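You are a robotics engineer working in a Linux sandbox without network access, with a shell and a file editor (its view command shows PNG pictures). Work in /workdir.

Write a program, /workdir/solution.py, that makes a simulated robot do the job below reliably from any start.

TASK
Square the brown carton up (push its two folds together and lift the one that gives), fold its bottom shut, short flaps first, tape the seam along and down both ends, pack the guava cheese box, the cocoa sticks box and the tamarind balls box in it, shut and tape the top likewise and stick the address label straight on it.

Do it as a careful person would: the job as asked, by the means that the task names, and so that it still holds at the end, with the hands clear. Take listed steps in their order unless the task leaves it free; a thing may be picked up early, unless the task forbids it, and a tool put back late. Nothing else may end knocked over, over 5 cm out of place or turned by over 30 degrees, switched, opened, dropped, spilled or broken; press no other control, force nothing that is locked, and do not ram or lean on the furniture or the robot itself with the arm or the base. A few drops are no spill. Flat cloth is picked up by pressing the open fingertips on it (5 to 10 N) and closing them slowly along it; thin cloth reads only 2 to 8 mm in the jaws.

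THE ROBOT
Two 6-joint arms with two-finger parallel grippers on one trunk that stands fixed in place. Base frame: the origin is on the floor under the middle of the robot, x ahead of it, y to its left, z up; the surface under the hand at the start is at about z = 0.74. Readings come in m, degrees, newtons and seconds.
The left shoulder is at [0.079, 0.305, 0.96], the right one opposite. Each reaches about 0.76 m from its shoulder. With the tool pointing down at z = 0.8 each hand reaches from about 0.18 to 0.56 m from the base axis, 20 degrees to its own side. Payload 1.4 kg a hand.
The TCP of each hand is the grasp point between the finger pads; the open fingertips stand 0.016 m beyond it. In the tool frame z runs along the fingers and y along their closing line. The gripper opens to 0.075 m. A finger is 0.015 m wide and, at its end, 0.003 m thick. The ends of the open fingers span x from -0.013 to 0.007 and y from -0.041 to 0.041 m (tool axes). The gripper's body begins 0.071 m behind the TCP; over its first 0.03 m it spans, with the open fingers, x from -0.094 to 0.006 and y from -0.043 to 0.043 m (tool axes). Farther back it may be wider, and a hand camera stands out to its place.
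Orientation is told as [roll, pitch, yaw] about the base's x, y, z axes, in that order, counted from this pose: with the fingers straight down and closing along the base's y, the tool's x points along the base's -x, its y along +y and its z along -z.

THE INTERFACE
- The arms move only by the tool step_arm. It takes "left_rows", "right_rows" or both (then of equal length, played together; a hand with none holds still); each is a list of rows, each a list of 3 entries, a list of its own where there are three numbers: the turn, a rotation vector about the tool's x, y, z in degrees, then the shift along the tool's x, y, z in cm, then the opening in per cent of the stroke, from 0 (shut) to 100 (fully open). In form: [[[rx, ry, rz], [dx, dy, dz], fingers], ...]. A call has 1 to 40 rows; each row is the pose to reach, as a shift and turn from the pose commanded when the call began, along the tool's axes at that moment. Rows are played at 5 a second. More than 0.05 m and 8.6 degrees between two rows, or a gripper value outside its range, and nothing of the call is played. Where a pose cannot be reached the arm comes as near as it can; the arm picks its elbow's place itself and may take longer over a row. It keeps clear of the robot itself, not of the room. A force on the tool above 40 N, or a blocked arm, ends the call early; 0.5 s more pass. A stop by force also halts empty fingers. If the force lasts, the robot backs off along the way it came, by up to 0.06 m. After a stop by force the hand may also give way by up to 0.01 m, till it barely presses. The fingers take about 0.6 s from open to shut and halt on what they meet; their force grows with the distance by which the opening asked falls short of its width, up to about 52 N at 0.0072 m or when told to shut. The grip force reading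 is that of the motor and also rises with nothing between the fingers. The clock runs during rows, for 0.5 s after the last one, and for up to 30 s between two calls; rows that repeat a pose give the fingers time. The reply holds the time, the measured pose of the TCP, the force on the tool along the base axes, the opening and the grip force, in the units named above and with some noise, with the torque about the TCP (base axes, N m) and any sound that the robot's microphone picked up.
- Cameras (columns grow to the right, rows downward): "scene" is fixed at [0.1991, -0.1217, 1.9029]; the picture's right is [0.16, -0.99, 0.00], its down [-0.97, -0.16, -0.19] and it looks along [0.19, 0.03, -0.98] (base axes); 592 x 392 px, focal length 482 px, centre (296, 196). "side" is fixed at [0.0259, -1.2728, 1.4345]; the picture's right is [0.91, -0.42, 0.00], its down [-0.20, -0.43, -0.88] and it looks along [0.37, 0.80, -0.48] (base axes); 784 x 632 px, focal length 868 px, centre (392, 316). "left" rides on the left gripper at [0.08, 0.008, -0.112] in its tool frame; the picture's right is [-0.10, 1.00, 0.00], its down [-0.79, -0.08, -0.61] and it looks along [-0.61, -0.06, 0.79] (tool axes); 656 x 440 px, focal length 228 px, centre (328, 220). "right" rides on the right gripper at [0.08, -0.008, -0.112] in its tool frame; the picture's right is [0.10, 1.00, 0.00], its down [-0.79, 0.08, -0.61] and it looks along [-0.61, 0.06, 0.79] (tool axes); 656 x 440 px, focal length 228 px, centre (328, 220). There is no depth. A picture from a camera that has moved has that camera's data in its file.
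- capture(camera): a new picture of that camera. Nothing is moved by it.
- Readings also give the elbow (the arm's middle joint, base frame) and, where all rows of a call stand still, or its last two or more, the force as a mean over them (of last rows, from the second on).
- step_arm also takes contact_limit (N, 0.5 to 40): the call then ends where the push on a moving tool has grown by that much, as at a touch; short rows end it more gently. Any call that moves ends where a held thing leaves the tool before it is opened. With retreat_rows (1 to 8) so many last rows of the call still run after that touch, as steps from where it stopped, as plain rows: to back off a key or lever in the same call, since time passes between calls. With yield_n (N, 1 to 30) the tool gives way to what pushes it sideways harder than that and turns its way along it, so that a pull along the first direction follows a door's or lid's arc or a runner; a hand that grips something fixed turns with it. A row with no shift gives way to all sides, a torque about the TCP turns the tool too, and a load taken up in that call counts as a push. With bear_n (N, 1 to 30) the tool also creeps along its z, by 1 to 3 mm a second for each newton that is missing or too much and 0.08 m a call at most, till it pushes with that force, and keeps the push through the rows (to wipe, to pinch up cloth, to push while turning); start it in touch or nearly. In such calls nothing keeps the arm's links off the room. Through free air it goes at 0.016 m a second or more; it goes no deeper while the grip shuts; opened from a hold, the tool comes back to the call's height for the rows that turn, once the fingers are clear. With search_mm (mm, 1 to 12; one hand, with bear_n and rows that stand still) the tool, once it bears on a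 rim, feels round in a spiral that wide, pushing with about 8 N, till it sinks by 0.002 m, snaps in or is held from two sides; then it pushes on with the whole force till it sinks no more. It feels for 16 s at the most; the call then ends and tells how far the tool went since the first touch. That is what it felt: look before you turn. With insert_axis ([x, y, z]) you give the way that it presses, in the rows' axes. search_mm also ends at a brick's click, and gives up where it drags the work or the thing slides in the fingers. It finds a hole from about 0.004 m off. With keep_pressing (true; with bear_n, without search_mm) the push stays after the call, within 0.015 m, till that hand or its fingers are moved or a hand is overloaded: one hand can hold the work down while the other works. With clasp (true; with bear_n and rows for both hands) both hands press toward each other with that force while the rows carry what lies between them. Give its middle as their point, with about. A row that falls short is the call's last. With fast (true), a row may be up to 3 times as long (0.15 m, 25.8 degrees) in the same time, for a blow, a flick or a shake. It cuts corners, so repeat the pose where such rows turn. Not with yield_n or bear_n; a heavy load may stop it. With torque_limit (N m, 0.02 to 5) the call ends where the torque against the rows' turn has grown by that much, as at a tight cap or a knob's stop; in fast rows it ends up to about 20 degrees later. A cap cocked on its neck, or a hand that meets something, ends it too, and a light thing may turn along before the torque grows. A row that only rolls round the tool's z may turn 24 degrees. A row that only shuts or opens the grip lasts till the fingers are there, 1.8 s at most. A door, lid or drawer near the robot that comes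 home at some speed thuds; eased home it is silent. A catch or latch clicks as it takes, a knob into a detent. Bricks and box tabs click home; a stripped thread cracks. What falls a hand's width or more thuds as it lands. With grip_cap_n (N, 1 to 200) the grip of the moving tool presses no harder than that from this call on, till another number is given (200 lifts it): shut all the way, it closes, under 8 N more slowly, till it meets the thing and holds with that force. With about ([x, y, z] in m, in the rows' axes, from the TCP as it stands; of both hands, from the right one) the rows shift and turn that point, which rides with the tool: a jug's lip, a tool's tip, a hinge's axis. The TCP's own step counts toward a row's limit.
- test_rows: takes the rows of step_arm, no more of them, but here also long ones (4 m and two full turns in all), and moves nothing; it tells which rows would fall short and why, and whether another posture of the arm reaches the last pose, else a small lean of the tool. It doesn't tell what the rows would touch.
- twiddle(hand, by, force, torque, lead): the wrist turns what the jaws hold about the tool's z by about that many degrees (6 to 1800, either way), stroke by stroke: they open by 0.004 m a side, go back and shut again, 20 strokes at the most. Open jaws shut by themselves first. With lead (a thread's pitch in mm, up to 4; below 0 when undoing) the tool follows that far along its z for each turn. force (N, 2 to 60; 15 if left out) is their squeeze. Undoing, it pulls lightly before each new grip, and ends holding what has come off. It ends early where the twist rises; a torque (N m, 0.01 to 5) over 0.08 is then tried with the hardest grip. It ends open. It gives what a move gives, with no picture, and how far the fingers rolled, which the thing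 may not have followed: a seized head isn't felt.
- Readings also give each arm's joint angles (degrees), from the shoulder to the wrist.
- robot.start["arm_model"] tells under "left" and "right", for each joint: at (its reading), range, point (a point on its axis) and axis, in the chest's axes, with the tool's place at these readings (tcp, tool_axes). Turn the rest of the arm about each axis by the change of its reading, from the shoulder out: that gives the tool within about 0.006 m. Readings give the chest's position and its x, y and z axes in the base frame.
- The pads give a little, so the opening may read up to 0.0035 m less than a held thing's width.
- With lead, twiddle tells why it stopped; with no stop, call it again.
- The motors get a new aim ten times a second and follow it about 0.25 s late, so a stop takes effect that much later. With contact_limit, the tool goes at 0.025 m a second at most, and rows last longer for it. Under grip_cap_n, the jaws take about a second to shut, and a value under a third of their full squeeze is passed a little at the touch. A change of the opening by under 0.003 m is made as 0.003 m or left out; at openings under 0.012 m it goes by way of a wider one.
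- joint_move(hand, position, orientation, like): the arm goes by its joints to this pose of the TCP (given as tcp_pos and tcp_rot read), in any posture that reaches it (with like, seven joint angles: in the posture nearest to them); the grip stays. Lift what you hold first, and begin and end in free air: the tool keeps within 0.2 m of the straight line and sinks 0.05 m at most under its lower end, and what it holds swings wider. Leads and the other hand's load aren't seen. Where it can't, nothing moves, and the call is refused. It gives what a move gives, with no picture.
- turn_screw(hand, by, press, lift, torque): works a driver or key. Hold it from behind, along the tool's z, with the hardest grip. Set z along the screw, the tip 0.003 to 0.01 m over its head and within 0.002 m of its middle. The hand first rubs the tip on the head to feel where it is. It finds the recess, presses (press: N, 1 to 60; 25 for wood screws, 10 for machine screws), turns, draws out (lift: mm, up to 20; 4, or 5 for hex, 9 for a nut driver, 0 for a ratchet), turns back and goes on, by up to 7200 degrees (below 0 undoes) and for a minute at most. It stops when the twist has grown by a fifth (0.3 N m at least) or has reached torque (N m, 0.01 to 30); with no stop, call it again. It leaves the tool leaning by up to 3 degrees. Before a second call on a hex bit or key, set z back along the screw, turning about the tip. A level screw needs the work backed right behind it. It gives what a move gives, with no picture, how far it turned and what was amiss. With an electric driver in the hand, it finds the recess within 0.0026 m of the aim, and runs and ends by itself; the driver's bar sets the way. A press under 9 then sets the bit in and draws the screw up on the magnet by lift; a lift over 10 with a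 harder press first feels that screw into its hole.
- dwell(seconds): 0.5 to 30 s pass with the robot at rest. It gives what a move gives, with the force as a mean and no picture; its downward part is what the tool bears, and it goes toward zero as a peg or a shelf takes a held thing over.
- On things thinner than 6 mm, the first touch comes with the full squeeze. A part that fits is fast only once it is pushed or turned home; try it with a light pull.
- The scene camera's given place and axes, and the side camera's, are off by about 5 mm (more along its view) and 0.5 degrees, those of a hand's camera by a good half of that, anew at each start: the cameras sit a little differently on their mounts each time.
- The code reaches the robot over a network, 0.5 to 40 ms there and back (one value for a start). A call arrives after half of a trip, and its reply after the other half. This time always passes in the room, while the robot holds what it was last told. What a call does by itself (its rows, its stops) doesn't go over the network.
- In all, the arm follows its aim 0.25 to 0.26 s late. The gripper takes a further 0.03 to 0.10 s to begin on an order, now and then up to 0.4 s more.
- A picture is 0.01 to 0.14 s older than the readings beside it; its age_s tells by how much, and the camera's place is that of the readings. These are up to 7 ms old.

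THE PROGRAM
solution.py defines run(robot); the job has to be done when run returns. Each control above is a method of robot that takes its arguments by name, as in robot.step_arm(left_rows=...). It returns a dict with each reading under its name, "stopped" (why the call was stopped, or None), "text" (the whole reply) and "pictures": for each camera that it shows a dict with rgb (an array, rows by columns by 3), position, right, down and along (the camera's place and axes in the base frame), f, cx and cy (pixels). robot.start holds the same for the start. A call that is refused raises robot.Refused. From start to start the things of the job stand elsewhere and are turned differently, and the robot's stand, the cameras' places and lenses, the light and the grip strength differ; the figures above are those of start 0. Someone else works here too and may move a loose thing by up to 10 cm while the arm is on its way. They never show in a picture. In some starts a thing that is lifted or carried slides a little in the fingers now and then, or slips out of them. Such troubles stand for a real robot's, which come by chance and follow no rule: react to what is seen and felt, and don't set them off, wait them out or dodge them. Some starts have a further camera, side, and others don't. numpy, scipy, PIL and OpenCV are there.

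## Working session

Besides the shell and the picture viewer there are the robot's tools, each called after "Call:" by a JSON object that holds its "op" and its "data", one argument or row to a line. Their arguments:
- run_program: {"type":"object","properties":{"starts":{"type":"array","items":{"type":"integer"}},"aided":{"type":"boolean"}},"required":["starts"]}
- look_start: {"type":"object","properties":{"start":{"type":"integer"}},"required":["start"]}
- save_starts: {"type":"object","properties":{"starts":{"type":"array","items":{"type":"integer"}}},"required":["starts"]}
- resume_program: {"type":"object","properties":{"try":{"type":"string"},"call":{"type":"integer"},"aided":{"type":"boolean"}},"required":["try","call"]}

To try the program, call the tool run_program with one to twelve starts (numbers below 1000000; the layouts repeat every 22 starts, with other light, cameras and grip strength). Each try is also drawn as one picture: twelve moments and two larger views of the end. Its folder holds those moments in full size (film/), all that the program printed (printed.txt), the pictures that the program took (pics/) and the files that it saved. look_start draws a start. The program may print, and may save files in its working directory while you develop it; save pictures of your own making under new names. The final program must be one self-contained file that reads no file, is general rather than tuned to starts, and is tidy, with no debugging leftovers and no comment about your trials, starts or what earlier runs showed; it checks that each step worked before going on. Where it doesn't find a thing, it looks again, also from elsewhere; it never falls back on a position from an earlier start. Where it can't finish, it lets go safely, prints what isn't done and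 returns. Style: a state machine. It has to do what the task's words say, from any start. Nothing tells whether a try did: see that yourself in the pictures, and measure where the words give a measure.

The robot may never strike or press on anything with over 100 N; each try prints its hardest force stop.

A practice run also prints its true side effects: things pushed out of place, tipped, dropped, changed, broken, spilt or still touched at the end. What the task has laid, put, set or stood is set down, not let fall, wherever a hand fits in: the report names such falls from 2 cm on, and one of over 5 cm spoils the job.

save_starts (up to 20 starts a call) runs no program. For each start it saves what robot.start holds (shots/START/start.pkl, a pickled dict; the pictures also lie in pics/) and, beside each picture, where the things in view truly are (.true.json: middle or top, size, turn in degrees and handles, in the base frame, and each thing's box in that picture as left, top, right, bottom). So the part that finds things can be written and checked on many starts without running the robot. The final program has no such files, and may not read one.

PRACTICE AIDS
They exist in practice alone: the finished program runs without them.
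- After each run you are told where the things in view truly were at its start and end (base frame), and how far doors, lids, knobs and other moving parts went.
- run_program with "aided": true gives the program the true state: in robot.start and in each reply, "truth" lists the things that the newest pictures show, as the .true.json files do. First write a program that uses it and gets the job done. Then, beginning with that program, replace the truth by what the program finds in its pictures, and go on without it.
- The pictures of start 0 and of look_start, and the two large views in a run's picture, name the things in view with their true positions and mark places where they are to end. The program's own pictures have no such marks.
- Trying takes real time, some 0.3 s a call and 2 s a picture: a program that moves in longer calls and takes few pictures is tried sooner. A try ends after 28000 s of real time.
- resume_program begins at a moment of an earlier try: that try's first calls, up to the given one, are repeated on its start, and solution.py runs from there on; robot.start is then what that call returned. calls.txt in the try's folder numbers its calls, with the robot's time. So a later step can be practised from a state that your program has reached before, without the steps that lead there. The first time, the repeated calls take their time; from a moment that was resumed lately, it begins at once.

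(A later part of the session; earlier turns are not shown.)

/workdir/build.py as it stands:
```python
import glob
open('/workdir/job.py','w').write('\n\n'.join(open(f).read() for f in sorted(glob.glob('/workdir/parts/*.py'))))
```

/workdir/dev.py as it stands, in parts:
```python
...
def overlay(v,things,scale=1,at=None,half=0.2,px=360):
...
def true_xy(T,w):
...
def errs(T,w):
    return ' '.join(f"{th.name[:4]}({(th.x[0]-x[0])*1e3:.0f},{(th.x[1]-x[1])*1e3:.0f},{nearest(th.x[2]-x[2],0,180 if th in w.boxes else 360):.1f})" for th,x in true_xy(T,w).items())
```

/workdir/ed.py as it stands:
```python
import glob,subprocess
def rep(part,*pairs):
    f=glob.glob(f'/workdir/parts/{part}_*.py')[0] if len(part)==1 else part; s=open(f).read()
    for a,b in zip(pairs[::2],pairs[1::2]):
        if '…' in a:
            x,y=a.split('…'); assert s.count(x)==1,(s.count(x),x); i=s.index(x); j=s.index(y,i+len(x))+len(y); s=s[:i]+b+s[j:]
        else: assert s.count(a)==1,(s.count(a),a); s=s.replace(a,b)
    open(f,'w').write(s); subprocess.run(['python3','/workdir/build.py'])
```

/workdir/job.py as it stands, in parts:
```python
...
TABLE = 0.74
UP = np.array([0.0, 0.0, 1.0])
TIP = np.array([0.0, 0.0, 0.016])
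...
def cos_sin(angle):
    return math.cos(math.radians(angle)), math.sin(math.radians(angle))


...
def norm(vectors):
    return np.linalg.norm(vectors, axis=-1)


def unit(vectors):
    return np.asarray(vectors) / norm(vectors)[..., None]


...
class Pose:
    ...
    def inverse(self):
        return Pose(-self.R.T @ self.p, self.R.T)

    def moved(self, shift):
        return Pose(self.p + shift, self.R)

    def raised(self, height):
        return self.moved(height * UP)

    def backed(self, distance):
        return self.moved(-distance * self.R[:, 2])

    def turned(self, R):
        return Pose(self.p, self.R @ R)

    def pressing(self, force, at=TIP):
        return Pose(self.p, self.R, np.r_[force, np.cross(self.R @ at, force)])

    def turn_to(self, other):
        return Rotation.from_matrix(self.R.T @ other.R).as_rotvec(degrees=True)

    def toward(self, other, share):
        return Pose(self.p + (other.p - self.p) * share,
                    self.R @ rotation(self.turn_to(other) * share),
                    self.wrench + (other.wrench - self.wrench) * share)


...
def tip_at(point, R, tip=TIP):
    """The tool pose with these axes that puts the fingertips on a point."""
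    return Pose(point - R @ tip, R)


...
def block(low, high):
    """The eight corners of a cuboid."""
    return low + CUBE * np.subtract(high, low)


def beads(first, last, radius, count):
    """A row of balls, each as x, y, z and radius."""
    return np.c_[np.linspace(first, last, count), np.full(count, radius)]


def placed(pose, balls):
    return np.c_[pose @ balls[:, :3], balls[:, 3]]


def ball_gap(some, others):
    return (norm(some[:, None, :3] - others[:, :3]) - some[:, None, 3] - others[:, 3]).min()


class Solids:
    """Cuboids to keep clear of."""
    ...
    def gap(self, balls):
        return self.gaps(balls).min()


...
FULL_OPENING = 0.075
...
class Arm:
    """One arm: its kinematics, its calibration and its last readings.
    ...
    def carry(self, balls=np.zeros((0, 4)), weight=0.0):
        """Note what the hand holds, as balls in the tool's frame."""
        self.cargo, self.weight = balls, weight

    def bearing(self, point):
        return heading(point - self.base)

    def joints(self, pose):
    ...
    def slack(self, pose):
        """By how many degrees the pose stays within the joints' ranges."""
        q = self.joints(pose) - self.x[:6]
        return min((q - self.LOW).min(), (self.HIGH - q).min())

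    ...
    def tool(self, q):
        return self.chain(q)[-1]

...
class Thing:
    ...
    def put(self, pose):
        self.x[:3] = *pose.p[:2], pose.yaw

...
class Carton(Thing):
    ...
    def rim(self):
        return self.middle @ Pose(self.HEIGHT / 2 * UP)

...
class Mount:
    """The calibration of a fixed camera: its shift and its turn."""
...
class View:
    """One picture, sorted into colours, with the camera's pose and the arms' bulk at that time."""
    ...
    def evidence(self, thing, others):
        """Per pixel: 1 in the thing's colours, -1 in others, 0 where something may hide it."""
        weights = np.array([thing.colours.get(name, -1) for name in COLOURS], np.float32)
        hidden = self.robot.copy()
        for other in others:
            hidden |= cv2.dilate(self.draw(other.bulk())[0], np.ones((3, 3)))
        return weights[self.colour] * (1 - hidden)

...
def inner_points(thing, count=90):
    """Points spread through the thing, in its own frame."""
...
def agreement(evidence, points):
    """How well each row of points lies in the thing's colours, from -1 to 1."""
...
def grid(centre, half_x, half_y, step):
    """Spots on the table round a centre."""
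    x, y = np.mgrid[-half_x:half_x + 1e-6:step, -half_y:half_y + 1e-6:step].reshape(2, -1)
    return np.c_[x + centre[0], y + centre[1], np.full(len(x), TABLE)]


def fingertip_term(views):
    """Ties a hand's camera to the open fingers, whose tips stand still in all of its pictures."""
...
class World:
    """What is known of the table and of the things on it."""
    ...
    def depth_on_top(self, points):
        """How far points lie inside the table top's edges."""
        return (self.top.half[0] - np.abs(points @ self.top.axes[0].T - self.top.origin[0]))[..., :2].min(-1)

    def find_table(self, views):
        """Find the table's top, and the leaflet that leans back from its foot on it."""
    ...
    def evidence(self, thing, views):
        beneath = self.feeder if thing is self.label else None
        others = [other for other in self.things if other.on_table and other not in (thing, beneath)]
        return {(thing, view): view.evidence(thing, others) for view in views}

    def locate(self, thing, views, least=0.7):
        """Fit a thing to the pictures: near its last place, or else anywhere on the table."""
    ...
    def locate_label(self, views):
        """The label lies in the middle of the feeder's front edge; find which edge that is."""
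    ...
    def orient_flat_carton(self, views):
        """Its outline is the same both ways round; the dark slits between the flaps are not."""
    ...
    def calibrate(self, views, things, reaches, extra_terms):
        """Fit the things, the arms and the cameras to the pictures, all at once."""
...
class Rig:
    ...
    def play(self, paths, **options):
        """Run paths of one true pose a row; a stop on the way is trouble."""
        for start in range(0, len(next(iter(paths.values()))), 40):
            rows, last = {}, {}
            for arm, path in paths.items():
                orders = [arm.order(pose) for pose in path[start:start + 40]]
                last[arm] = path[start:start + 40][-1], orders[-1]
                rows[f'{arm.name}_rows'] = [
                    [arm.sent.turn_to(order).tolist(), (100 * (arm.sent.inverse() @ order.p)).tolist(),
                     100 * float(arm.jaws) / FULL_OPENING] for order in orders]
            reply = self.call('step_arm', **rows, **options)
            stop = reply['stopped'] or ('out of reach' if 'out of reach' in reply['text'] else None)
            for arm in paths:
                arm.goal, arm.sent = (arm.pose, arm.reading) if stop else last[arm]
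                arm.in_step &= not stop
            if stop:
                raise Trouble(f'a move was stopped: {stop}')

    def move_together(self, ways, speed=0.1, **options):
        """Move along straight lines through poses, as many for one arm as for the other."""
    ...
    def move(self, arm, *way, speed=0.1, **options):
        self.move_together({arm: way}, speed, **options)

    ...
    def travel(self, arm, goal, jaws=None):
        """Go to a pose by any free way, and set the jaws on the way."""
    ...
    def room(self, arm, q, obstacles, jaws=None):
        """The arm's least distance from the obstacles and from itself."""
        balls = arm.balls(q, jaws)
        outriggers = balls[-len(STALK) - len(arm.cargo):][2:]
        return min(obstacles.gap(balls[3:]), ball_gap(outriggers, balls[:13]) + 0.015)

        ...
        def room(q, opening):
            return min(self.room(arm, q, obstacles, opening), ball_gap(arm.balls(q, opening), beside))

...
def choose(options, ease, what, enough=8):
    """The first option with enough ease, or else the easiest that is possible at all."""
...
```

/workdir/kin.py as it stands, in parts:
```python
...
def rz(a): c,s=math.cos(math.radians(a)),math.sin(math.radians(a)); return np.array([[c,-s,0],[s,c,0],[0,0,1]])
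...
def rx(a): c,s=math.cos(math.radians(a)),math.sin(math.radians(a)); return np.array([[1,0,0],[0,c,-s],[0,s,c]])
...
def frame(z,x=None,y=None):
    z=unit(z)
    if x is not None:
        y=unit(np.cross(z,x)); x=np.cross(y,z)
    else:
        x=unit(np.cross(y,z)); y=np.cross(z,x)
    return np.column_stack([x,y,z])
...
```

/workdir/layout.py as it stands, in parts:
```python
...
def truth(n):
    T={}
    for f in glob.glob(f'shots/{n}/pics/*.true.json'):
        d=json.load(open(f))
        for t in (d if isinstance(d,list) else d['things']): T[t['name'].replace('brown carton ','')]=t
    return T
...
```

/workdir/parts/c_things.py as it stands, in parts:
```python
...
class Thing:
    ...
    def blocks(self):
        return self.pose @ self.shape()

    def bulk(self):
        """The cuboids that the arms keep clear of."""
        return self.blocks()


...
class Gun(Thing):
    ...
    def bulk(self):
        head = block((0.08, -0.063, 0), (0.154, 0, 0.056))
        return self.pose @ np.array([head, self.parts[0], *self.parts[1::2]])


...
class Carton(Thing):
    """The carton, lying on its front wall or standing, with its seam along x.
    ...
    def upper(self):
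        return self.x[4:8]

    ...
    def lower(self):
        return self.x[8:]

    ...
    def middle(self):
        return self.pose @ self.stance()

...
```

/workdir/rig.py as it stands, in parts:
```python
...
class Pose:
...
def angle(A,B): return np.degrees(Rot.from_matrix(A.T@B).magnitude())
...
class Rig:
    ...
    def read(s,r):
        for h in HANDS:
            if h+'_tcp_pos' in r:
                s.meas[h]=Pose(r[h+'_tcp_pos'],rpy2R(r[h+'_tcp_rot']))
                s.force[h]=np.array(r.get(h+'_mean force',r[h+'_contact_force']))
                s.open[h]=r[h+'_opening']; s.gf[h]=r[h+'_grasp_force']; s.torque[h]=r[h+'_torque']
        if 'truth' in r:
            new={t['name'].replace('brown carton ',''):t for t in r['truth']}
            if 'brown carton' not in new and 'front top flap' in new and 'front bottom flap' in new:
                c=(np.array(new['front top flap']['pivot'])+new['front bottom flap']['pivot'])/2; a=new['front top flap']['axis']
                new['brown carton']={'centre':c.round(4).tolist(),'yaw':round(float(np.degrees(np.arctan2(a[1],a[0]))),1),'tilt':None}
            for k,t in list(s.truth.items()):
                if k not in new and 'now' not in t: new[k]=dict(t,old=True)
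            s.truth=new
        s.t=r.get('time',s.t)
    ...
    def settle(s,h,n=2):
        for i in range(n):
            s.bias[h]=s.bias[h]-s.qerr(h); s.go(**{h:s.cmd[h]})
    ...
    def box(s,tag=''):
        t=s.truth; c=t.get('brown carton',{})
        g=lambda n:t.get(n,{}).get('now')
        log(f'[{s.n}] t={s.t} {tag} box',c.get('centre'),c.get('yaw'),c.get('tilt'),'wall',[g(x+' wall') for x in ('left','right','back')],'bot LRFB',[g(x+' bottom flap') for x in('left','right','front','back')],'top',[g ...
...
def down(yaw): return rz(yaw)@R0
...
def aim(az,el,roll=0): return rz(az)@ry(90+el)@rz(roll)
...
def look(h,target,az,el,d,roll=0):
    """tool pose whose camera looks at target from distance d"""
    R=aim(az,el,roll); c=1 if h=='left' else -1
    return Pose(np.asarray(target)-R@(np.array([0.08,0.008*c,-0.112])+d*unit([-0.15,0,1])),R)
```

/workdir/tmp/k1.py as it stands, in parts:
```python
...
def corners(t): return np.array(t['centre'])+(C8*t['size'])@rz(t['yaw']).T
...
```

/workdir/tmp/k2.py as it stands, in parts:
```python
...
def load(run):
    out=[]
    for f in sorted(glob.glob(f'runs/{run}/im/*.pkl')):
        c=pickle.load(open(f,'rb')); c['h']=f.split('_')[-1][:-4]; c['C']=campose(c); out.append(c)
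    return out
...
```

View /workdir/tmp/a.png

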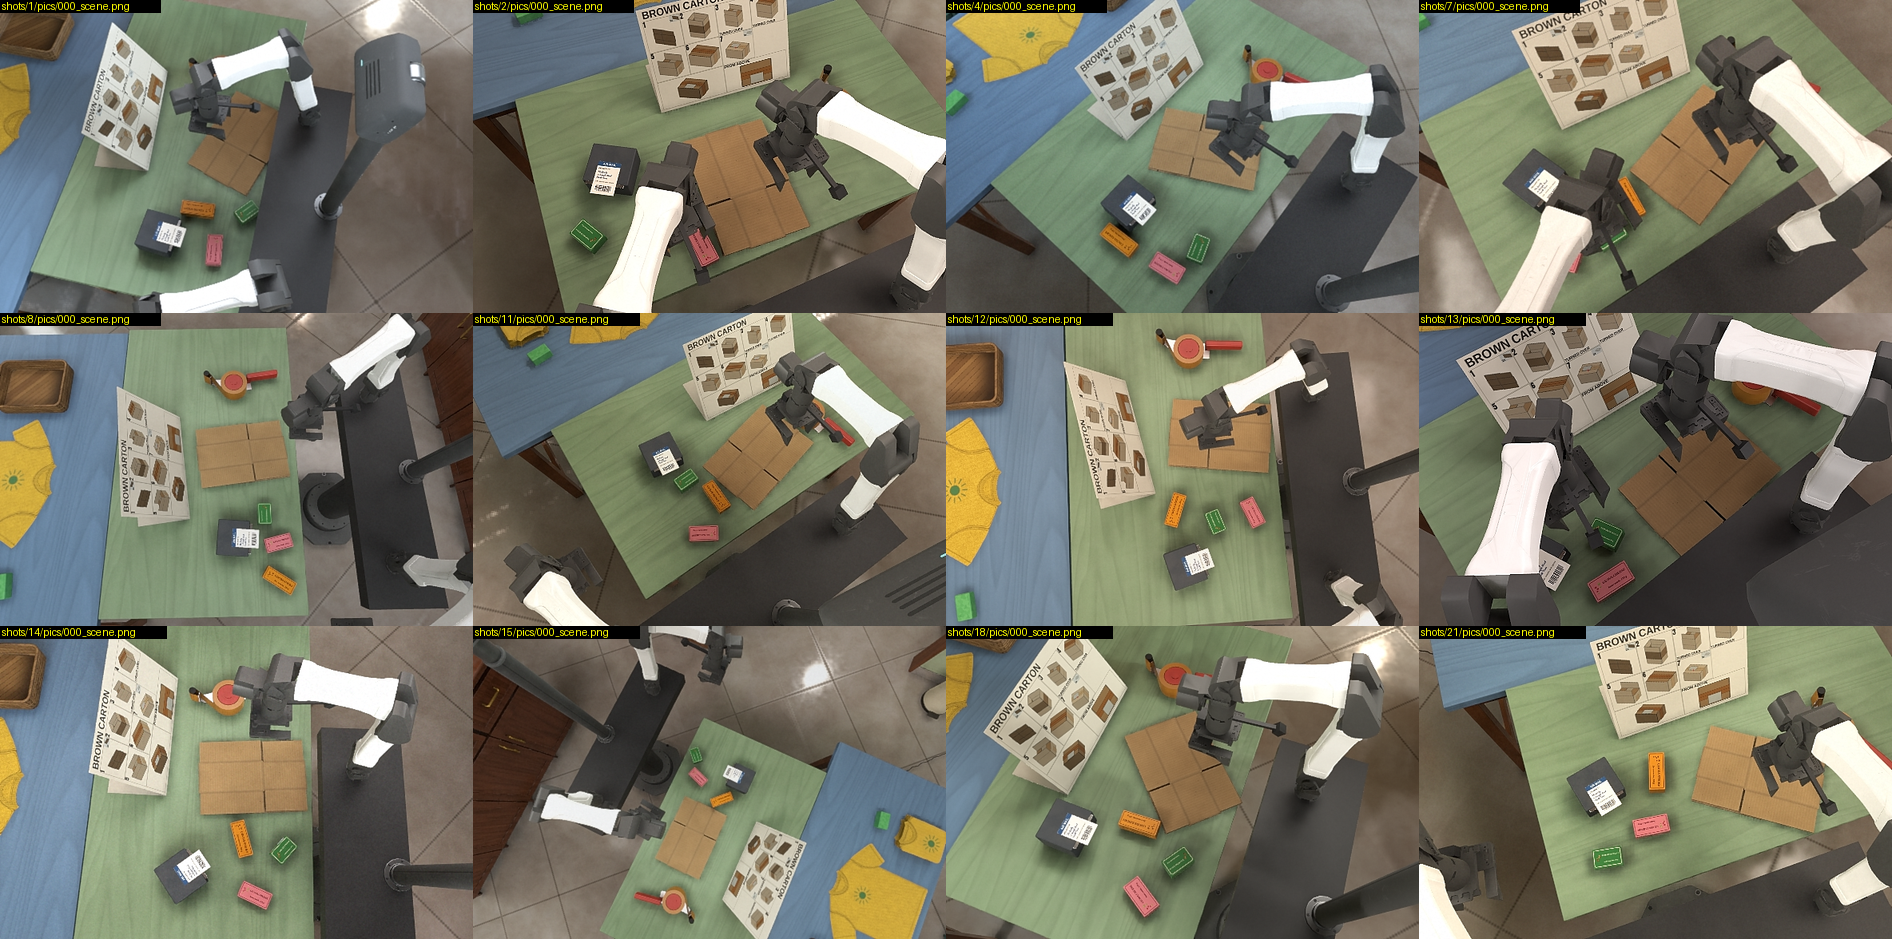

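```bash
cd /workdir && python3 - <<'E'
from ed import rep
rep('a','import heapq\n','import collections\nimport heapq\n',
'''class Trouble(Exception):
    """A step did not work; it may be tried again."""
''','''class Trouble(Exception):
    """A step did not work; it may be tried again."""
''')
rep('b','''        self.cargo, self.weight = np.zeros((0, 4)), 0.0
''','''        self.load = self.grip = None
''','''    def carry(self…self.cargo, self.weight = balls, weight
''','''    @property
    def cargo(self):
        """The bulk of the thing held, as balls in the tool's frame."""
        return placed(self.grip.inverse(), self.load.balls) if self.load else np.zeros((0, 4))
''','''        if self.weight:
            loads += self.weight * np''','''        if self.load:
            loads += self.load.weight * np''',
'''STALK = np''','''CAMERA = np.array([0.08, 0.0, -0.112])
STALK = np''')
rep('c','''        self.weight = weight
''','''        self.weight = weight
        self.balls = np.vstack([beads(((height - length) / 2, y, height / 2), ((length - height) / 2, y, height / 2),
                                      height / 2, 4) for y in ((height - width) / 2, (width - height) / 2)])
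''','''    WEIGHT = 3.5
''','''    HANDLE_WIDTH = 0.019
    weight = 3.5
''','(0.029, 0, self.MIDDLE)), 0.028)','(0.03, 0, self.MIDDLE)), 0.025)')
rep('f','''    def room(self…def route''','''    def room(self, arm, q, obstacles, jaws=None, tip_weight=1):
        """The arm's least distance from the obstacles and from itself."""
        balls = arm.balls(q, jaws)
        outriggers = balls[-len(STALK) - len(arm.cargo):][2:]
        gaps = obstacles.gaps(balls[3:]) * np.where(balls[3:, 3] < 0.0075, tip_weight, 1)
        return min(gaps.min(), ball_gap(outriggers, balls[:13]) + 0.015)

    def ease(self, arm, poses, obstacles, jaws=None):
        """The least margin that the poses leave, in degrees of a joint or in millimetres."""
        least = math.inf
        for pose in poses:
            least = min(least, arm.slack(pose) - 2)
            if least > 0:
                least = min(least, 1000 * self.room(arm, arm.joints(pose), obstacles, jaws, 3))
            if least <= 0:
                break
        return least

    def route''')
E
cat > parts/g_skills.py <<'E'
# ------------------------------------------------------------------------------ skills

class Skills:
    """Looking at things, picking them up and putting them down."""

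    def __init__(self, robot):
        self.world = World()
        self.rig = Rig(robot, self.world)
        self.left, self.right = self.rig.arms
        self.carton, self.gun, self.label = self.world.carton, self.world.gun, self.world.label

    def park(self, *arms):
        for arm in arms:
            rest = arm.tool(np.array([35.0 * arm.side, 0, 80, 40, 0, 0]))
            if norm(rest.p - arm.goal.p) > 0.001:
                self.rig.travel(arm, rest, arm.jaws if arm.load else FULL_OPENING)

    def face(self, arm, target, dips=(60, 45, 75), distances=(0.3, 0.36, 0.25)):
        """Bring a hand to where its camera has a point in plain view."""
        obstacles, other = self.world.obstacles(), self.rig.other(arm)
        beside = other.balls(other.joints(other.goal))
        options = (viewpoint(target, aim(arm.bearing(target) + arm.side * swing, dip), distance)
                   for distance in distances for dip in dips for swing in (-25, 0, -45, 20))
        pose = choose(options, lambda pose: min(self.rig.ease(arm, [pose], obstacles, FULL_OPENING),
                                                1000 * ball_gap(arm.balls(arm.joints(pose)), beside)),
                      'get a look', 15)
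        self.rig.travel(arm, pose, FULL_OPENING)

    def find(self, thing, *arms):
        """Find a thing with the scene camera and these hands' cameras, or else from elsewhere."""
        rig = self.rig
        views = [rig.look(owner) for owner in (rig.scene, *arms)]
        if self.world.locate(thing, views):
            return views
        for arm in rig.arms:
            if not arm.load:
                self.park(arm)
        views = [rig.look(rig.scene)]
        for arm in rig.arms:
            if not arm.load:
                self.face(arm, thing.pose.p, distances=(0.36, 0.45, 0.6))
                views.append(rig.look(arm))
                self.park(arm)
        if self.world.locate(thing, views):
            raise Moved(f'the {thing.name} was hidden')
        raise Trouble(f'the {thing.name} is not to be seen')

    def approach(self, thing, poses, jaws):
        """Bring hands to poses that were planned for a thing, and see that it is still there."""
        planned = thing.pose
        for arm, pose in poses.items():
            self.rig.travel(arm, pose, jaws)
        views = self.find(thing, *poses)
        if norm(thing.pose.p - planned.p) > 0.015 or norm(planned.turn_to(thing.pose)) > 8:
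            raise Moved(f'the {thing.name} has moved')
        return views

    def close_in(self, ways, speed=0.05):
        """Go to the first pose of each hand's way, settle there and go on slowly."""
        self.rig.move_together({arm: way[:1] for arm, way in ways.items()})
        self.rig.settle(*ways)
        self.rig.move_together({arm: way[1:] for arm, way in ways.items()}, speed)

    def take(self, arm, thing, grip, jaws, force):
        """Grasp a thing from above; grip is the tool's pose in the thing's frame."""
        self.approach(thing, {arm: (thing.pose @ grip).raised(HOVER)}, jaws)
        pose = thing.pose @ grip
        self.close_in({arm: [pose.raised(0.04), pose]})
        self.rig.grip(arm, 0, force)
        if arm.opening < 0.01:
            raise Trouble(f'the {arm.name} hand missed the {thing.name}')
        arm.load, arm.grip, thing.on_table = thing, grip, False

    def release(self, arm, jaws):
        """Let go of the thing held, which stands on something, and rise from it."""
        thing = arm.load
        thing.put(arm.goal @ arm.grip.inverse())
        arm.load, thing.on_table = None, True
        self.rig.grip(arm, jaws)
        self.rig.move(arm, arm.goal.raised(HOVER))

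    def put_down(self, arm, place, jaws):
        pose = place @ arm.grip
        self.rig.travel(arm, pose.raised(0.03))
        self.close_in({arm: [pose.raised(0.015), pose.raised(-0.001)]}, 0.03)
        self.release(arm, jaws)

    def carry_box(self, box, places, suits=lambda place: math.inf):
        """Move a box to the first of the places that one of the hands can bring it to."""
        rig, obstacles, jaws = self.rig, self.world.obstacles(but=[box]), box.size[1] + 0.022

        def ease(arm, pose):
            return rig.ease(arm, [pose, pose.raised(HOVER)], obstacles, jaws)

        holds = [(arm, box.grip(turn, lean, cant), box.grip(turn, lean, 0, cant))
                 for cant in (0, 10, -10, 20, -20) for lean in (0, 15, -15, 30, 45)
                 for turn in (0, 180) for arm in rig.arms]
        holds = [(*hold, ease(hold[0], box.pose @ hold[1])) for hold in holds]
        holds = sorted((hold for hold in holds if hold[3] > 0), key=lambda hold: -min(hold[3], 8))[:6]
        place, (arm, grip, seated, _) = choose(
            itertools.product(places, holds),
            lambda way: min(way[1][3], ease(way[1][0], way[0] @ way[1][2])),
            f'move the {box.name}', min([8] + [hold[3] for hold in holds[:1]]))
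        self.park(rig.other(arm))
        self.take(arm, box, grip, jaws, BOX_GRIP)
        rig.move(arm, arm.goal.raised(0.03))
        arm.grip = seated
        self.put_down(arm, place, jaws)
        self.find(box, arm)

    def free_places(self, thing, zones, spots, yaws, margin=0.035):
        """Poses of a thing on the table that are clear of some zones and of the other things."""
        others = [other.bulk() for other in self.world.things + [self.label] if other.on_table and other is not thing]
        others, zones = Solids(np.concatenate([[self.world.leaflet]] + others)), Solids(zones)
        for spot, yaw in itertools.product(spots, yaws):
            place = Pose(spot, rz(yaw))
            balls = placed(place, thing.balls)
            if zones.gap(balls) > 0 and others.gap(balls) > margin and self.world.depth_on_top(spot) > 0.06:
                yield place

    def slide_gun(self, places):
        """Slide the tape gun by its handle to the first of the places that the hand can follow."""
        rig, gun, arm = self.rig, self.gun, self.right
        obstacles = self.world.obstacles(but=[gun])

        def ease(option):
            place, grip = option
            return rig.ease(arm, [(pose @ grip).raised(height) for pose in (place, gun.pose)
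                                  for height in (0, HOVER)], obstacles, GUN_JAWS)

        place, grip = choose(itertools.product(places, gun.SLIDING_GRIPS), ease, 'move the tape gun')
        self.take(arm, gun, grip, GUN_JAWS, 200)
        rig.move(arm, *[gun.pose.toward(place, share) @ grip for share in np.linspace(0.2, 1, 5)], speed=0.06)
        rig.settle(arm)
        self.release(arm, GUN_JAWS)
        self.find(gun, arm)


def viewpoint(target, axes, distance):
    """The tool pose with these axes whose camera sees a point above the fingertips."""
    return Pose(target - axes @ (CAMERA + distance * unit((-0.27, 0, 1))), axes)


def by_distance(spots, point):
    return spots[np.argsort(norm(spots - point))]
E
python3 - <<'E'
from ed import rep
rep('a','''

# ------------------------------------------------------------------------------ geometry''','''

class Moved(Trouble):
    """A thing is not where a step was planned for; the step has to be planned anew."""


# ------------------------------------------------------------------------------ geometry''')
rep('g','''class Skills:''','''HOVER = 0.07
BOX_GRIP = 16
GUN_JAWS = 0.05


class Skills:''')
rep('c','''        super().__init__(name, colours, corners[None])
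''','''        super().__init__(name, colours, corners[None])

    def grip(self, turn, lean=0, cant=0, raised_for=0, offset=0.0):
        """A tool pose across the box, leaning along it and canted to one side."""
        height = 0.021 + 0.0006 * max(abs(cant), abs(raised_for))
        return Pose(R=rz(turn)) @ Pose((-offset, 0, height), rx(cant) @ aim(0, 90 - lean))
''','''    weight = 3.5
''','''    GRIP = Pose((-0.04, -0.017, 0.024), aim(180, 90))
    SLIDING_GRIPS = [Pose((x, -0.017, 0.028), aim(0, dip)) for x, dip in ((-0.08, 90), (-0.07, 75), (-0.11, 90), (-0.1, 65))]
    weight = 3.5
''')
E
sed -n 1,200p rig.py | grep -n "def snap" -A14; ls runs/059_start3 runs/059_start3/im | head -20; head -5 runs/059_start3/calls.txt
```

```text
109:    def snap(s,cam,tag=''):
110-        r=s.call('capture',camera=cam); p=r['pictures'][cam]
111-        Image.fromarray(p['rgb']).save(f'im/{s.n:03d}_{cam}{tag}.png')
112-        pickle.dump(dict(p,meas=dict(s.meas),open=dict(s.open),truth=dict(s.truth)),open(f'im/{s.n:03d}_{cam}{tag}.pkl','wb'))
113-        s.save()
114-        return p
115-    def rep(s,tag='',hands=HANDS):
116-        for h in hands:
117-            log(f'[{s.n}] {tag} {h[0]}',s.meas[h],'err',((s.meas[h].p-s.cmd[h].p)*1000).round(1).tolist(),round(angle(s.meas[h].R,s.cmd[h].R),1),'F',s.force[h].round(1).tolist(),'o',s.open[h],s.gf[h])
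118-    def box(s,tag=''):
119-        t=s.truth; c=t.get('brown carton',{})
120-        g=lambda n:t.get(n,{}).get('now')
121-        log(f'[{s.n}] t={s.t} {tag} box',c.get('centre'),c.get('yaw'),c.get('tilt'),'wall',[g(x+' wall') for x in ('left','right','back')],'bot LRFB',[g(x+' bottom flap') for x in('left','right','front','back')],'top',[g(x+' top flap') for x in('left','right','front','back')])
122-TZ=0.74
123-def tip(p,R,off=(0,0,0.016)): return Pose(np.asarray(p,float)-R@np.asarray(off,float),R)
runs/059_start3:
calls.txt
film
film.png
im
pics
printed.txt
solution.py
st

runs/059_start3/im:
002_scene.pkl
002_scene.png
003_side.pkl
003_side.png
005_left.pkl
005_left.png
007_left.pkl
007_left.png
009_left.pkl
1 4.5 s step_arm
2 4.6 s capture
3 4.7 s capture
4 8.8 s step_arm
5 8.8 s capture
```

```bash
cd /workdir && cat > parts/h_job.py <<'E'
# ------------------------------------------------------------------------------ the job

class Job(Skills):
    """The states of the job. Each looks at how things stand, and does what is left to do."""

    def __init__(self, robot):
        super().__init__(robot)
        self.bench = self.squaring_place = self.turning_spot = self.zones = self.gun_home = None

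    # -------------------------------------------------------------------------- getting ready

    def survey(self):
        """Find all things, and calibrate the arms and the cameras on them."""
        rig, world = self.rig, self.world
        self.park(*rig.arms)
        views = [rig.look(rig.scene)]
        world.find_table(views)
        for thing in world.things:
            world.locate(thing, views)
        for arm in rig.arms:
            for pose in self.survey_poses(arm):
                rig.travel(arm, pose)
                views.append(rig.look(arm))
            self.park(arm)
        fingers = [fingertip_term([view for view in views if view.owner is arm]) for arm in rig.arms]
        if self.carton.on_table or world.locate(self.carton, views):
            world.calibrate(views, [self.carton], (30, 20, 12, 8, 5), fingers)
        missing = [thing for thing in world.things if not world.locate(thing, views)]
        if missing or not world.locate_label(views):
            raise Trouble(f'the {(missing + [self.label])[0].name} is not to be seen')
        world.orient_flat_carton(views)
        world.calibrate(views, world.things + [self.label], (6, 4, 3, 2, 2), fingers)
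        world.find_table(views)
        for arm in rig.arms:
            arm.goal = arm.pose
        self.gun_home = self.gun.pose

    def survey_poses(self, arm, count=10):
        """Poses well above the table, in postures that differ as much as they can."""
        random, obstacles = np.random.default_rng(), self.world.obstacles(floor=TABLE + 0.08)
        sights = [self.carton, self.carton, self.gun if arm is self.right else self.world.feeder]
        targets = [thing.pose.p for thing in sights if thing.on_table] or [BEST_BENCH]
        poses = (viewpoint(random.choice(targets), aim(*random.uniform((-110, 15, -150), (110, 90, 150))),
                           random.uniform(0.25, 0.42)) for _ in range(4000))
        poses = list(itertools.islice((pose for pose in poses if self.rig.ease(arm, [pose], obstacles) > 25), 60))
        q = np.array([arm.joints(pose) for pose in [arm.goal] + poses])
        distances, chosen, tour = norm(q[:, None] - q), [0], [0]
        for _ in range(count):
            chosen.append(distances[chosen].min(0).argmax())
        while set(chosen) - set(tour):
            tour.append(min(set(chosen) - set(tour), key=lambda k: distances[tour[-1], k]))
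        return [poses[k - 1] for k in tour[1:]]

    def lay_out(self):
        """Choose where to square the carton and where to work on it, clear of what has to stay."""
        rig, world, carton = self.rig, self.world, self.carton
        loose = [carton, self.gun, *world.boxes]
        obstacles, standing = world.obstacles(loose), world.obstacles(loose, floor=TABLE - 0.1)
        places = [Pose(spot, rz(BENCH_YAW)) for spot in by_distance(grid(BEST_BENCH, 0.06, 0.15, 0.01), BEST_BENCH)]

        def ease(place, points, ways):
            return min(1000 * standing.gap(placed(place, points)) - 12, 1000 * world.depth_on_top(place.p) - 90,
                       *[rig.ease(arm, way, obstacles) for arm, way in ways.items()])

        def bench_ease(place):
            hands = {arm: [place.raised(0.075) @ clasp_grip(arm, CLASP_TILTS[0])] for arm in rig.arms}
            return ease(place, lattice((-0.11, -0.14, 0), (0.11, 0.14, 0.15)), hands)

        def squaring_ease(place):
            return ease(place, lattice((-0.2, -0.125, 0), (0.25, 0.125, 0.07)),
                        {self.left: [(place @ FOLD_STOP).raised(0.03)]})

        self.bench = choose(places, bench_ease, 'find room to work')
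        self.squaring_place = choose(places, squaring_ease, 'find room to square the carton')
        sheet, goal = lattice((-0.178, -0.122, 0), (0.178, 0.122, 0)), self.flat_goal.p
        self.turning_spot = choose(
            by_distance(grid(goal, 0.14, 0.14, 0.02), goal),
            lambda spot: min(min(1000 * standing.gap(placed(pose, sheet)), 1000 * world.depth_on_top(pose.p) - 60)
                             for pose in self.sliding_path(spot)[1:]), 'turn the flat carton', 15)
        self.zones = [self.bench @ block((-0.2, -0.16, 0), (0.25, 0.16, 0.2)),
                      self.squaring_place @ block((-0.18, -0.15, 0), (0.35, 0.15, 0.2))]

    @property
    def flat_goal(self):
        return self.squaring_place @ Pose((Carton.WIDTH / 2, 0, 0))

    def sliding_path(self, spot):
        """The flat carton's poses on its way: to a spot, round on it, and on to its goal."""
        start, goal = self.carton.pose, self.flat_goal
        corners = [start, Pose(spot, start.R), Pose(spot, goal.R), goal]
        if norm(start.turn_to(goal)) < 10:
            corners = [start, goal]
        return [start] + [a.toward(b, share) for a, b in zip(corners, corners[1:]) for share in np.linspace(0.2, 1, 5)]

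    def make_room(self):
        """Move the boxes out of the carton's way, and the gun to where it can be taken up."""
        rig, gun = self.rig, self.gun
        zones = self.zones + [pose @ block((-0.195, -0.14, 0), (0.195, 0.14, 0.1))
                              for pose in self.sliding_path(self.turning_spot)[1:]]
        for box in sorted(self.world.boxes, key=lambda box: box.x[0]):
            if Solids(zones).gap(placed(box.pose, box.balls)) < -0.008:
                spots = by_distance(grid((0.35, 0.15), 0.2, 0.3, 0.02), HANDOVER)
                self.carry_box(box, itertools.islice(self.free_places(box, zones, spots, range(-90, 270, 30)), 200))
        obstacles = self.world.obstacles(but=[gun])

        def takeable(place):
            return rig.ease(self.right, [(place @ gun.GRIP).raised(height) for height in (0, HOVER)], obstacles, GUN_JAWS)

        if takeable(gun.pose) < 4 or Solids(zones).gap(placed(gun.pose, gun.balls)) < -0.008:
            places = self.free_places(gun, zones, grid(gun.x, 0.1, 0.12, 0.02), gun.x[2] + np.arange(0, 66, 5), 0.015)
            places = sorted(places, key=lambda place: norm(np.r_[place.p - gun.pose.p, gun.pose.turn_to(place) / 600]))
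            self.slide_gun(itertools.islice((place for place in places if takeable(place) > 9), 20))
            raise Moved('the tape gun has been moved')

    def slide_carton(self):
        """Slide the flat carton under two fingertips to where it is to be squared."""
        rig, carton, arm = self.rig, self.carton, self.right
        if norm(carton.pose.p - self.flat_goal.p) < 0.012 and norm(carton.pose.turn_to(self.flat_goal)) < 5:
            return
        obstacles = self.world.obstacles(but=[carton])
        grip = choose((tip_at((x, 0, 0.009), aim(azimuth, 90)) for x in (0, 0.04, -0.04) for azimuth in range(0, 360, 15)),
                      lambda grip: rig.ease(arm, [pose @ grip for pose in self.sliding_path(self.turning_spot)],
                                            obstacles, FULL_OPENING), 'slide the flat carton', 20)
        self.park(self.left)
        self.approach(carton, {arm: (carton.pose @ grip).raised(HOVER)}, FULL_OPENING)
        way = [pose @ grip for pose in self.sliding_path(self.turning_spot)]
        self.close_in({arm: [way[0].raised(0.015), way[0]]}, 0.03)
        rig.move(arm, *[pose.pressing(-4 * UP) for pose in way], speed=0.06)
        rig.settle(arm)
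        rig.move(arm, way[-1].raised(0.01), way[-1].raised(HOVER))
        carton.put(self.flat_goal)
        self.find(carton, arm)
        raise Moved('the carton has been moved')

    # -------------------------------------------------------------------------- the carton

    def square(self):
        """Push the two folds together and lift the one that gives, then bend it past square."""
        rig, carton, left, right = self.rig, self.carton, self.left, self.right

        def notch(corner, push=0, down=0):
            return (base @ notch_grip(corner)).pressing(base.R @ (-push, 0, -down))

        base = carton.base
        if carton.corner < 60:
            self.approach(carton, {left: (base @ FOLD_STOP).raised(HOVER), right: notch(0).raised(HOVER)}, NOTCH)
            base = carton.base
            stop, outward = base @ FOLD_STOP, base.R[:, 0]
            left.jaws = 0
            self.close_in({left: [stop.moved(0.012 * (UP - outward)), stop.moved(-0.012 * outward), stop],
                           right: [notch(0).moved(0.012 * UP + 0.02 * outward), notch(0).moved(0.02 * outward), notch(0)]}, 0.03)
            stages = [(0, 10, 0), (10, 10, -1), (20, 10, 0), (35, 9, 1), (50, 8, 2), (65, 6, 3), (80, 4, 4), (85, 0, 7)]
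            rig.move_together({left: [stop.pressing(push * outward - 2 * UP) for _, push, _ in stages],
                               right: [notch(*stage) for stage in stages]}, 0.04)
            carton.shear(85)
            rig.move(left, stop.backed(0.02), stop.backed(0.08))
            self.face(left, carton.middle.p, distances=(0.42, 0.46))
            self.find(carton, left)
        bend = 138
        rig.move(right, *[notch(corner, 3, 7) for corner in np.linspace(85, bend, 6)], speed=0.04)
        rig.look(rig.scene)
        rig.move(right, *[notch(corner).raised(0.002) for corner in np.linspace(bend, 90, 5)], notch(85).backed(0.06), speed=0.06)
        carton.shear(90)
        self.find(carton, left, right)

    def clasp(self, place, tumble=False):
        """Carry the carton between both hands to a place, tumbling it away by a quarter turn."""
        rig, carton = self.rig, self.carton
        after = carton.tumbled() if tumble else copy.deepcopy(carton)
        after.put(place)
        obstacles = self.world.obstacles(but=[carton])

        def path():
            start, end = carton.middle, after.middle
            high = [pose.raised(TABLE + 0.16 - pose.p[2] if tumble else 0.012) for pose in (start, end)]
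            over = Pose(high[1].p, end.R @ rx(90 * tumble))
            return [start, high[0], *[over.toward(high[1], share) for share in np.linspace(0, 1, 7)], end.raised(0.01), end]

        tilt = choose(CLASP_TILTS, lambda tilt: min(
            rig.ease(arm, [pose @ clasp_grip(arm, tilt) for pose in path()], obstacles, CLASP_JAWS) for arm in rig.arms),
            'clasp the carton', 5)

        def hands(middles, gap=0.0, force=0.0):
            return {arm: [(middle @ Pose((-arm.side * gap, 0, 0)) @ clasp_grip(arm, tilt))
                          .pressing(arm.side * force * middle.R[:, 0]) for middle in middles] for arm in rig.arms}

        self.approach(carton, {arm: way[0] for arm, way in hands([carton.middle.raised(0.02)], 0.04).items()}, CLASP_JAWS)
        self.close_in({arm: hands([carton.middle], 0.012)[arm] + hands([carton.middle])[arm] for arm in rig.arms})
        rig.move_together(hands(path(), force=CLASP_FORCE), 0.06)
        carton.x, carton.lying = after.x, after.lying
        rig.move_together({arm: hands([carton.middle])[arm] + hands([carton.middle], 0.04)[arm] for arm in rig.arms}, 0.05)
        self.find(carton, *rig.arms)

    def stand_up(self):
        self.clasp(self.bench, tumble=True)

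    def look_over(self):
        for arm in self.rig.arms:
            self.face(arm, self.carton.rim.p)
        self.find(self.carton, *self.rig.arms)


BEST_BENCH = np.array([0.425, -0.11, TABLE])
BENCH_YAW = -93
HANDOVER = np.array([0.33, 0.06, TABLE])
NOTCH = 0.022
FOLD_STOP = tip_at((-Carton.LENGTH / 2 - 0.007, 0, 0.002), aim(0, 60, 90))
CLASP_TILTS = (62, 66, 58, 70, 52, 45, 30, 15)
CLASP_JAWS, CLASP_FORCE = 0.06, 5


def notch_grip(corner):
    """The pose with one fingertip on each side of the free fold, over the wall on the table."""
    slope = np.interp(corner, (70, 140), (40, 19))
    c, s = cos_sin(corner)
    inset = NOTCH * (cos_sin(corner + slope)[1] / s if corner > 90 - slope else 1 / cos_sin(slope)[0])
    point = (Carton.LENGTH / 2 + Carton.WIDTH * c + Carton.CARD - inset, 0, max(Carton.WIDTH * s + 2 * Carton.CARD, 0.0165))
    axes = aim(180, 90 - slope, -90)
    return tip_at(point, axes, TIP + (0, math.copysign(NOTCH / 2, axes[2, 1]), 0))


def clasp_grip(arm, tilt):
    """A hand's pose with its fingertips on the middle of its end wall, tilted toward the robot."""
    axes, edge = (aim(0, 30), -0.006) if arm.side > 0 else (aim(180, 46, 180), 0.004)
    return Pose(R=rx(tilt)) @ tip_at((-arm.side * (Carton.LENGTH / 2 + Carton.CARD), 0, 0), axes, TIP + (edge, 0, 0))


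STATES = [('survey the table', Job.survey),
          ('lay out the work', Job.lay_out),
          ('make room', Job.make_room),
          ('slide the flat carton into reach', Job.slide_carton),
          ('square the carton up', Job.square),
          ('stand it on its top', Job.stand_up),
          ('look', Job.look_over)]
E
python3 - <<'E'
from ed import rep
rep('a','import heapq\n','import copy\nimport heapq\n','''def placed(''','''def lattice(low, high, step=0.025):
    """Points that fill a cuboid, as balls of no size."""
    axes = [np.linspace(a, b, math.ceil((b - a) / step) + 1) for a, b in zip(low, high)]
    return np.array(list(itertools.product(*axes, [0])))


def placed(''')
rep('e','''    def fixtures(self):…return Solids(np.concatenate([self.fixtures()] + bulks))''','''    def obstacles(self, but=(), floor=TABLE):
        """The table, the robot's own stand, the leaflet and the things."""
        fixtures = [block((0.1, -1, 0.5), (1.3, 0.6, floor)), block((-0.2, -0.42, 0.84), (0.15, 0.42, 0.89)),
                    self.leaflet]
        bulks = [thing.bulk() for thing in self.things + [self.label] if thing.on_table and thing not in but]
        return Solids(np.concatenate([fixtures] + bulks))''','def locate(self, thing, views, least=0.7)','def locate(self, thing, views, least=0.5)')
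rep('c','''    def wall(self, k):''','''    @property
    def base(self):
        """The middle of the wall that a lying carton rests on."""
        return self.pose @ Pose((-self.WIDTH / 2 * cos_sin(self.corner)[0], 0, 0))

    def shear(self, corner):
        """Note that the lying carton's walls have been swung to this angle."""
        self.put(self.base @ Pose((self.WIDTH / 2 * cos_sin(corner)[0], 0, 0)))
        self.x[3], self.sigma[3:] = corner, 4

    def tumbled(self):
        """The carton after a quarter turn that takes its top away from the robot."""
        after = copy.deepcopy(self)
        after.lying = not self.lying
        if after.lying:
            after.x[3:] = 180 - self.corner, *self.lower[[0, 3, 2, 1]], *self.upper[[0, 3, 2, 1]]
        return after

    def wall(self, k):''')
E
cat > harness.py <<'E'
"""Dev wrapper: runs job.STATES with logging, overlays, pickles and resume."""
import os,sys,glob,pickle,traceback,time,json
from dev import *
CFG=json.load(open('/workdir/cfg.json'))
def log(*a):
    with open('log.txt','a') as f: print(*a,file=f)
class Spy:
    def __init__(s,robot): s.r=robot; s.start=robot.start; s.Refused=robot.Refused; s.n=0; s.t=robot.start['time']; s.truth={}; s.fresh=set()
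    def __getattr__(s,name):
        def f(**kw):
            try: r=getattr(s.r,name)(**kw)
            except s.Refused as e: log('   REFUSED',name,e); raise
            s.n+=1; s.t=r.get('time',s.t)
            if name!='capture': s.fresh=set()
            else:
                for t in r.get('truth') or []: k=t['name'].replace('brown carton ',''); s.truth[k]=t; s.fresh.add(k)
            h=[l for l in r['text'].splitlines() if l.startswith('heard')]
            if r.get('stopped') or h or 'out of reach' in r['text']: log(f'   [{s.n}]',r.get('stopped') or '',*h,*[l[:200] for l in r['text'].splitlines() if 'out of reach' in l])
            return r
        return f
def carton_truth(spy):
    t={k:v for k,v in spy.truth.items() if k in spy.fresh}; g=lambda n:t.get(n,{}).get('now',np.nan); c=t.get('brown carton',{})
    P=[(np.array(t[a]['pivot'])+t[b]['pivot'])/2 for a,b in(('front top flap','back bottom flap'),('back top flap','front bottom flap'),('left top flap','right bottom flap'),('right top flap','left bottom flap')) if a in t and b in t]
    f=lambda l:' '.join(f'{v:.0f}' for v in l)
    return f"mid {np.mean(P,0) if P else None} yaw {c.get('yaw')} wall {f([g('left wall')])} botLFRB {f([g(x+' bottom flap') for x in('left','front','right','back')])} top {f([g(x+' top flap') for x in('left','front','right','back')])}"
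def instrument(spy):
    os.makedirs('im',exist_ok=True); os.makedirs('st',exist_ok=True)
    locate=World.locate
    def loc(w,thing,views,*a,**k):
        before=thing.x.copy()
        if len(views)<=3 and CFG.get('keep',1): pickle.dump((w,thing,views,spy.truth),open(f'im/{spy.n:04d}.pkl','wb'))
        ok=locate(w,thing,views,*a,**k)
        if len(views)>3 and ok: return ok
        tr=''
        if thing is w.carton: tr=carton_truth(spy)
        elif thing in true_xy(spy.truth,w): tr=true_xy(spy.truth,w)[thing]
        ag=agreement(w.evidence(thing,views),thing.pose@inner_points(thing)[None])[0]
        if len(views)>1 or not ok: log(f'  [{spy.n}] {thing.name[:5]} {"" if ok else "LOST"} {ag:.2f}',thing.x[:2],' '.join(f'{v:.0f}' for v in thing.x[2:]),'|',tr)
        if 1<len(views)<=3: sheet([overlay(v,[thing],at=thing.blocks().mean((0,1)),half=0.22 if thing in(w.carton,w.gun) else 0.12,px=300) for v in views],f'im/{spy.n:04d}.png')
        return ok
    World.locate=loc
    def peek(j,tag='',cams=('side','scene')):
        ims=[]
        for c in cams:
            if c in spy.start['pictures'] or c!='side' or getattr(j,'has_side',0):
                p=spy.capture(camera=c)['pictures'][c]; v=View(p,{'left':j.left,'right':j.right}.get(c) or Mount(),j.rig.arms,{})
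                ims.append(overlay(v,[],at=j.carton.middle.p+(0,0,0.03),half=0.24,px=400))
        sheet(ims,f'im/{spy.n:04d}p.png')
        log(f'  [{spy.n}] peek {tag}',carton_truth(spy),*[f'{a.name[0]} err {((a.pose@TIP-a.goal@TIP)*1e3).round()} F {a.force.round()}' for a in j.rig.arms])
    Job.peek=peek; job.log=log
def run(robot):
    spy=Spy(robot); instrument(spy); k=0
    if robot.start['time']>0:
        j,k,spy.n,spy.truth=pickle.load(open(CFG['resume'],'rb')); j.rig.robot=spy
        k=[n for n,*_ in job.STATES].index(CFG.get('state') or k)
    else: j=Job(spy); j.has_side='side' in robot.start['pictures']
    fails=0; rounds=0
    def save(name):
        j.rig.robot=None; pickle.dump((j,name,spy.n,spy.truth),open(f'st/{spy.n}.pkl','wb')); j.rig.robot=spy
    while k<len(job.STATES):
        name,f,*args=job.STATES[k]; save(name)
        if name==CFG.get('stop'): break
        log(f'[{spy.n}] t={spy.t:.0f} {name}')
        try: f(j,*args); k+=1; rounds=0
        except Moved as e:
            log('   again:',e); rounds+=1
            if rounds>5: break
        except Trouble as e:
            log('   TROUBLE:',e,[f'{t.name}:{t.lineno}' for t in traceback.extract_tb(e.__traceback__)[1:]]); fails+=1; j.peek('trouble')
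            if fails>CFG.get('fails',0): break
            j.recover()
        except Exception: log(traceback.format_exc()); break
        if f is Job.survey: log('   ',errs(spy.truth,j.world))
    save(job.STATES[min(k,len(job.STATES)-1)][0]); log(f'[{spy.n}] t={spy.t:.0f} end')
E
cat > solution.py <<'E'
import sys
sys.path.insert(0,'/workdir')
def run(robot):
    import harness
    harness.run(robot)
E
echo '{"stop":"lay out the work"}' > cfg.json; python3 build.py; python3 -c "
import harness
from dev import *
L,R=Arm('left'),Arm('right'); B=Pose(BEST_BENCH,rz(-93))
for r in(90,-90): print(L.joints(B@tip_at((-.112,0,0),aim(0,60,r))),R.joints(B@tip_at((.24,0,0),aim(180,50,r))))
for c in(0,45,90,140): print(R.joints(B@notch_grip(c)))
for a in(L,R):
  for h,t in((.075,0),(.16,0),(.16,-90),(.12,-90)): print(a.joints(B.raised(h).turned(rx(t))@clasp_grip(a,62)))
"
```

```text
[-31.689  42.631 108.327  13.55  -26.016 147.712] [-23.419  57.769  82.525  56.024  37.042 -25.919]
[-26.531  56.403  80.017  30.6   -27.285 -26.694] [-28.524  45.798 108.539  45.542  35.454 148.063]
[-26.743  43.244 110.49   44.933  36.042 150.136]
[-20.112  26.337 112.79   54.741  37.903 158.105]
[  -1.632   13.747  115.939   49.391   33.989 -178.35 ]
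[  22.774   21.322  112.613   37.549   17.048 -152.948]
[-30.316  45.659 140.936 -80.04  -34.532  74.84 ]
[-30.316  23.091 143.099 -59.635 -34.532  74.84 ]
[-20.824  47.214  69.42   57.981 -63.677  52.448]
[-20.824  50.116  73.618  50.88  -63.677  52.448]
[-15.785  42.083 147.555 -63.687  54.884  79.595]
[-15.785  17.032 148.899 -39.981  54.884  79.595]
[-11.639  46.891  78.533  89.181  39.498  80.103]
[-11.639  50.896  81.068  82.64   39.498  80.103]
```

```bash
cd /workdir && python3 - <<'E'
from ed import rep
rep('h','aim(0, 60, 90))','aim(0, 60, -90))','aim(180, 90 - slope, -90)','aim(180, 90 - slope, 90)',
'''        tilt = choose(CLASP_TILTS…5)
''','''        grips = {arm: choose((clasp_grip(arm, tilt) for tilt in CLASP_TILTS),
                             lambda grip: rig.ease(arm, [pose @ grip for pose in path()], obstacles, CLASP_JAWS),
                             'clasp the carton', 20) for arm in rig.arms}
''','@ clasp_grip(arm, tilt))\n                          .pressing','@ grips[arm])\n                          .pressing',
'(62, 66, 58, 70, 52, 45, 30, 15)','(15, 30, 45, 55, 62, 66, 70, 74, 78)','clasp_grip(arm, CLASP_TILTS[0])','clasp_grip(arm, 55)')
E
echo '{"stop":"make room"}' > cfg.json
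```

```text
(no output)
```

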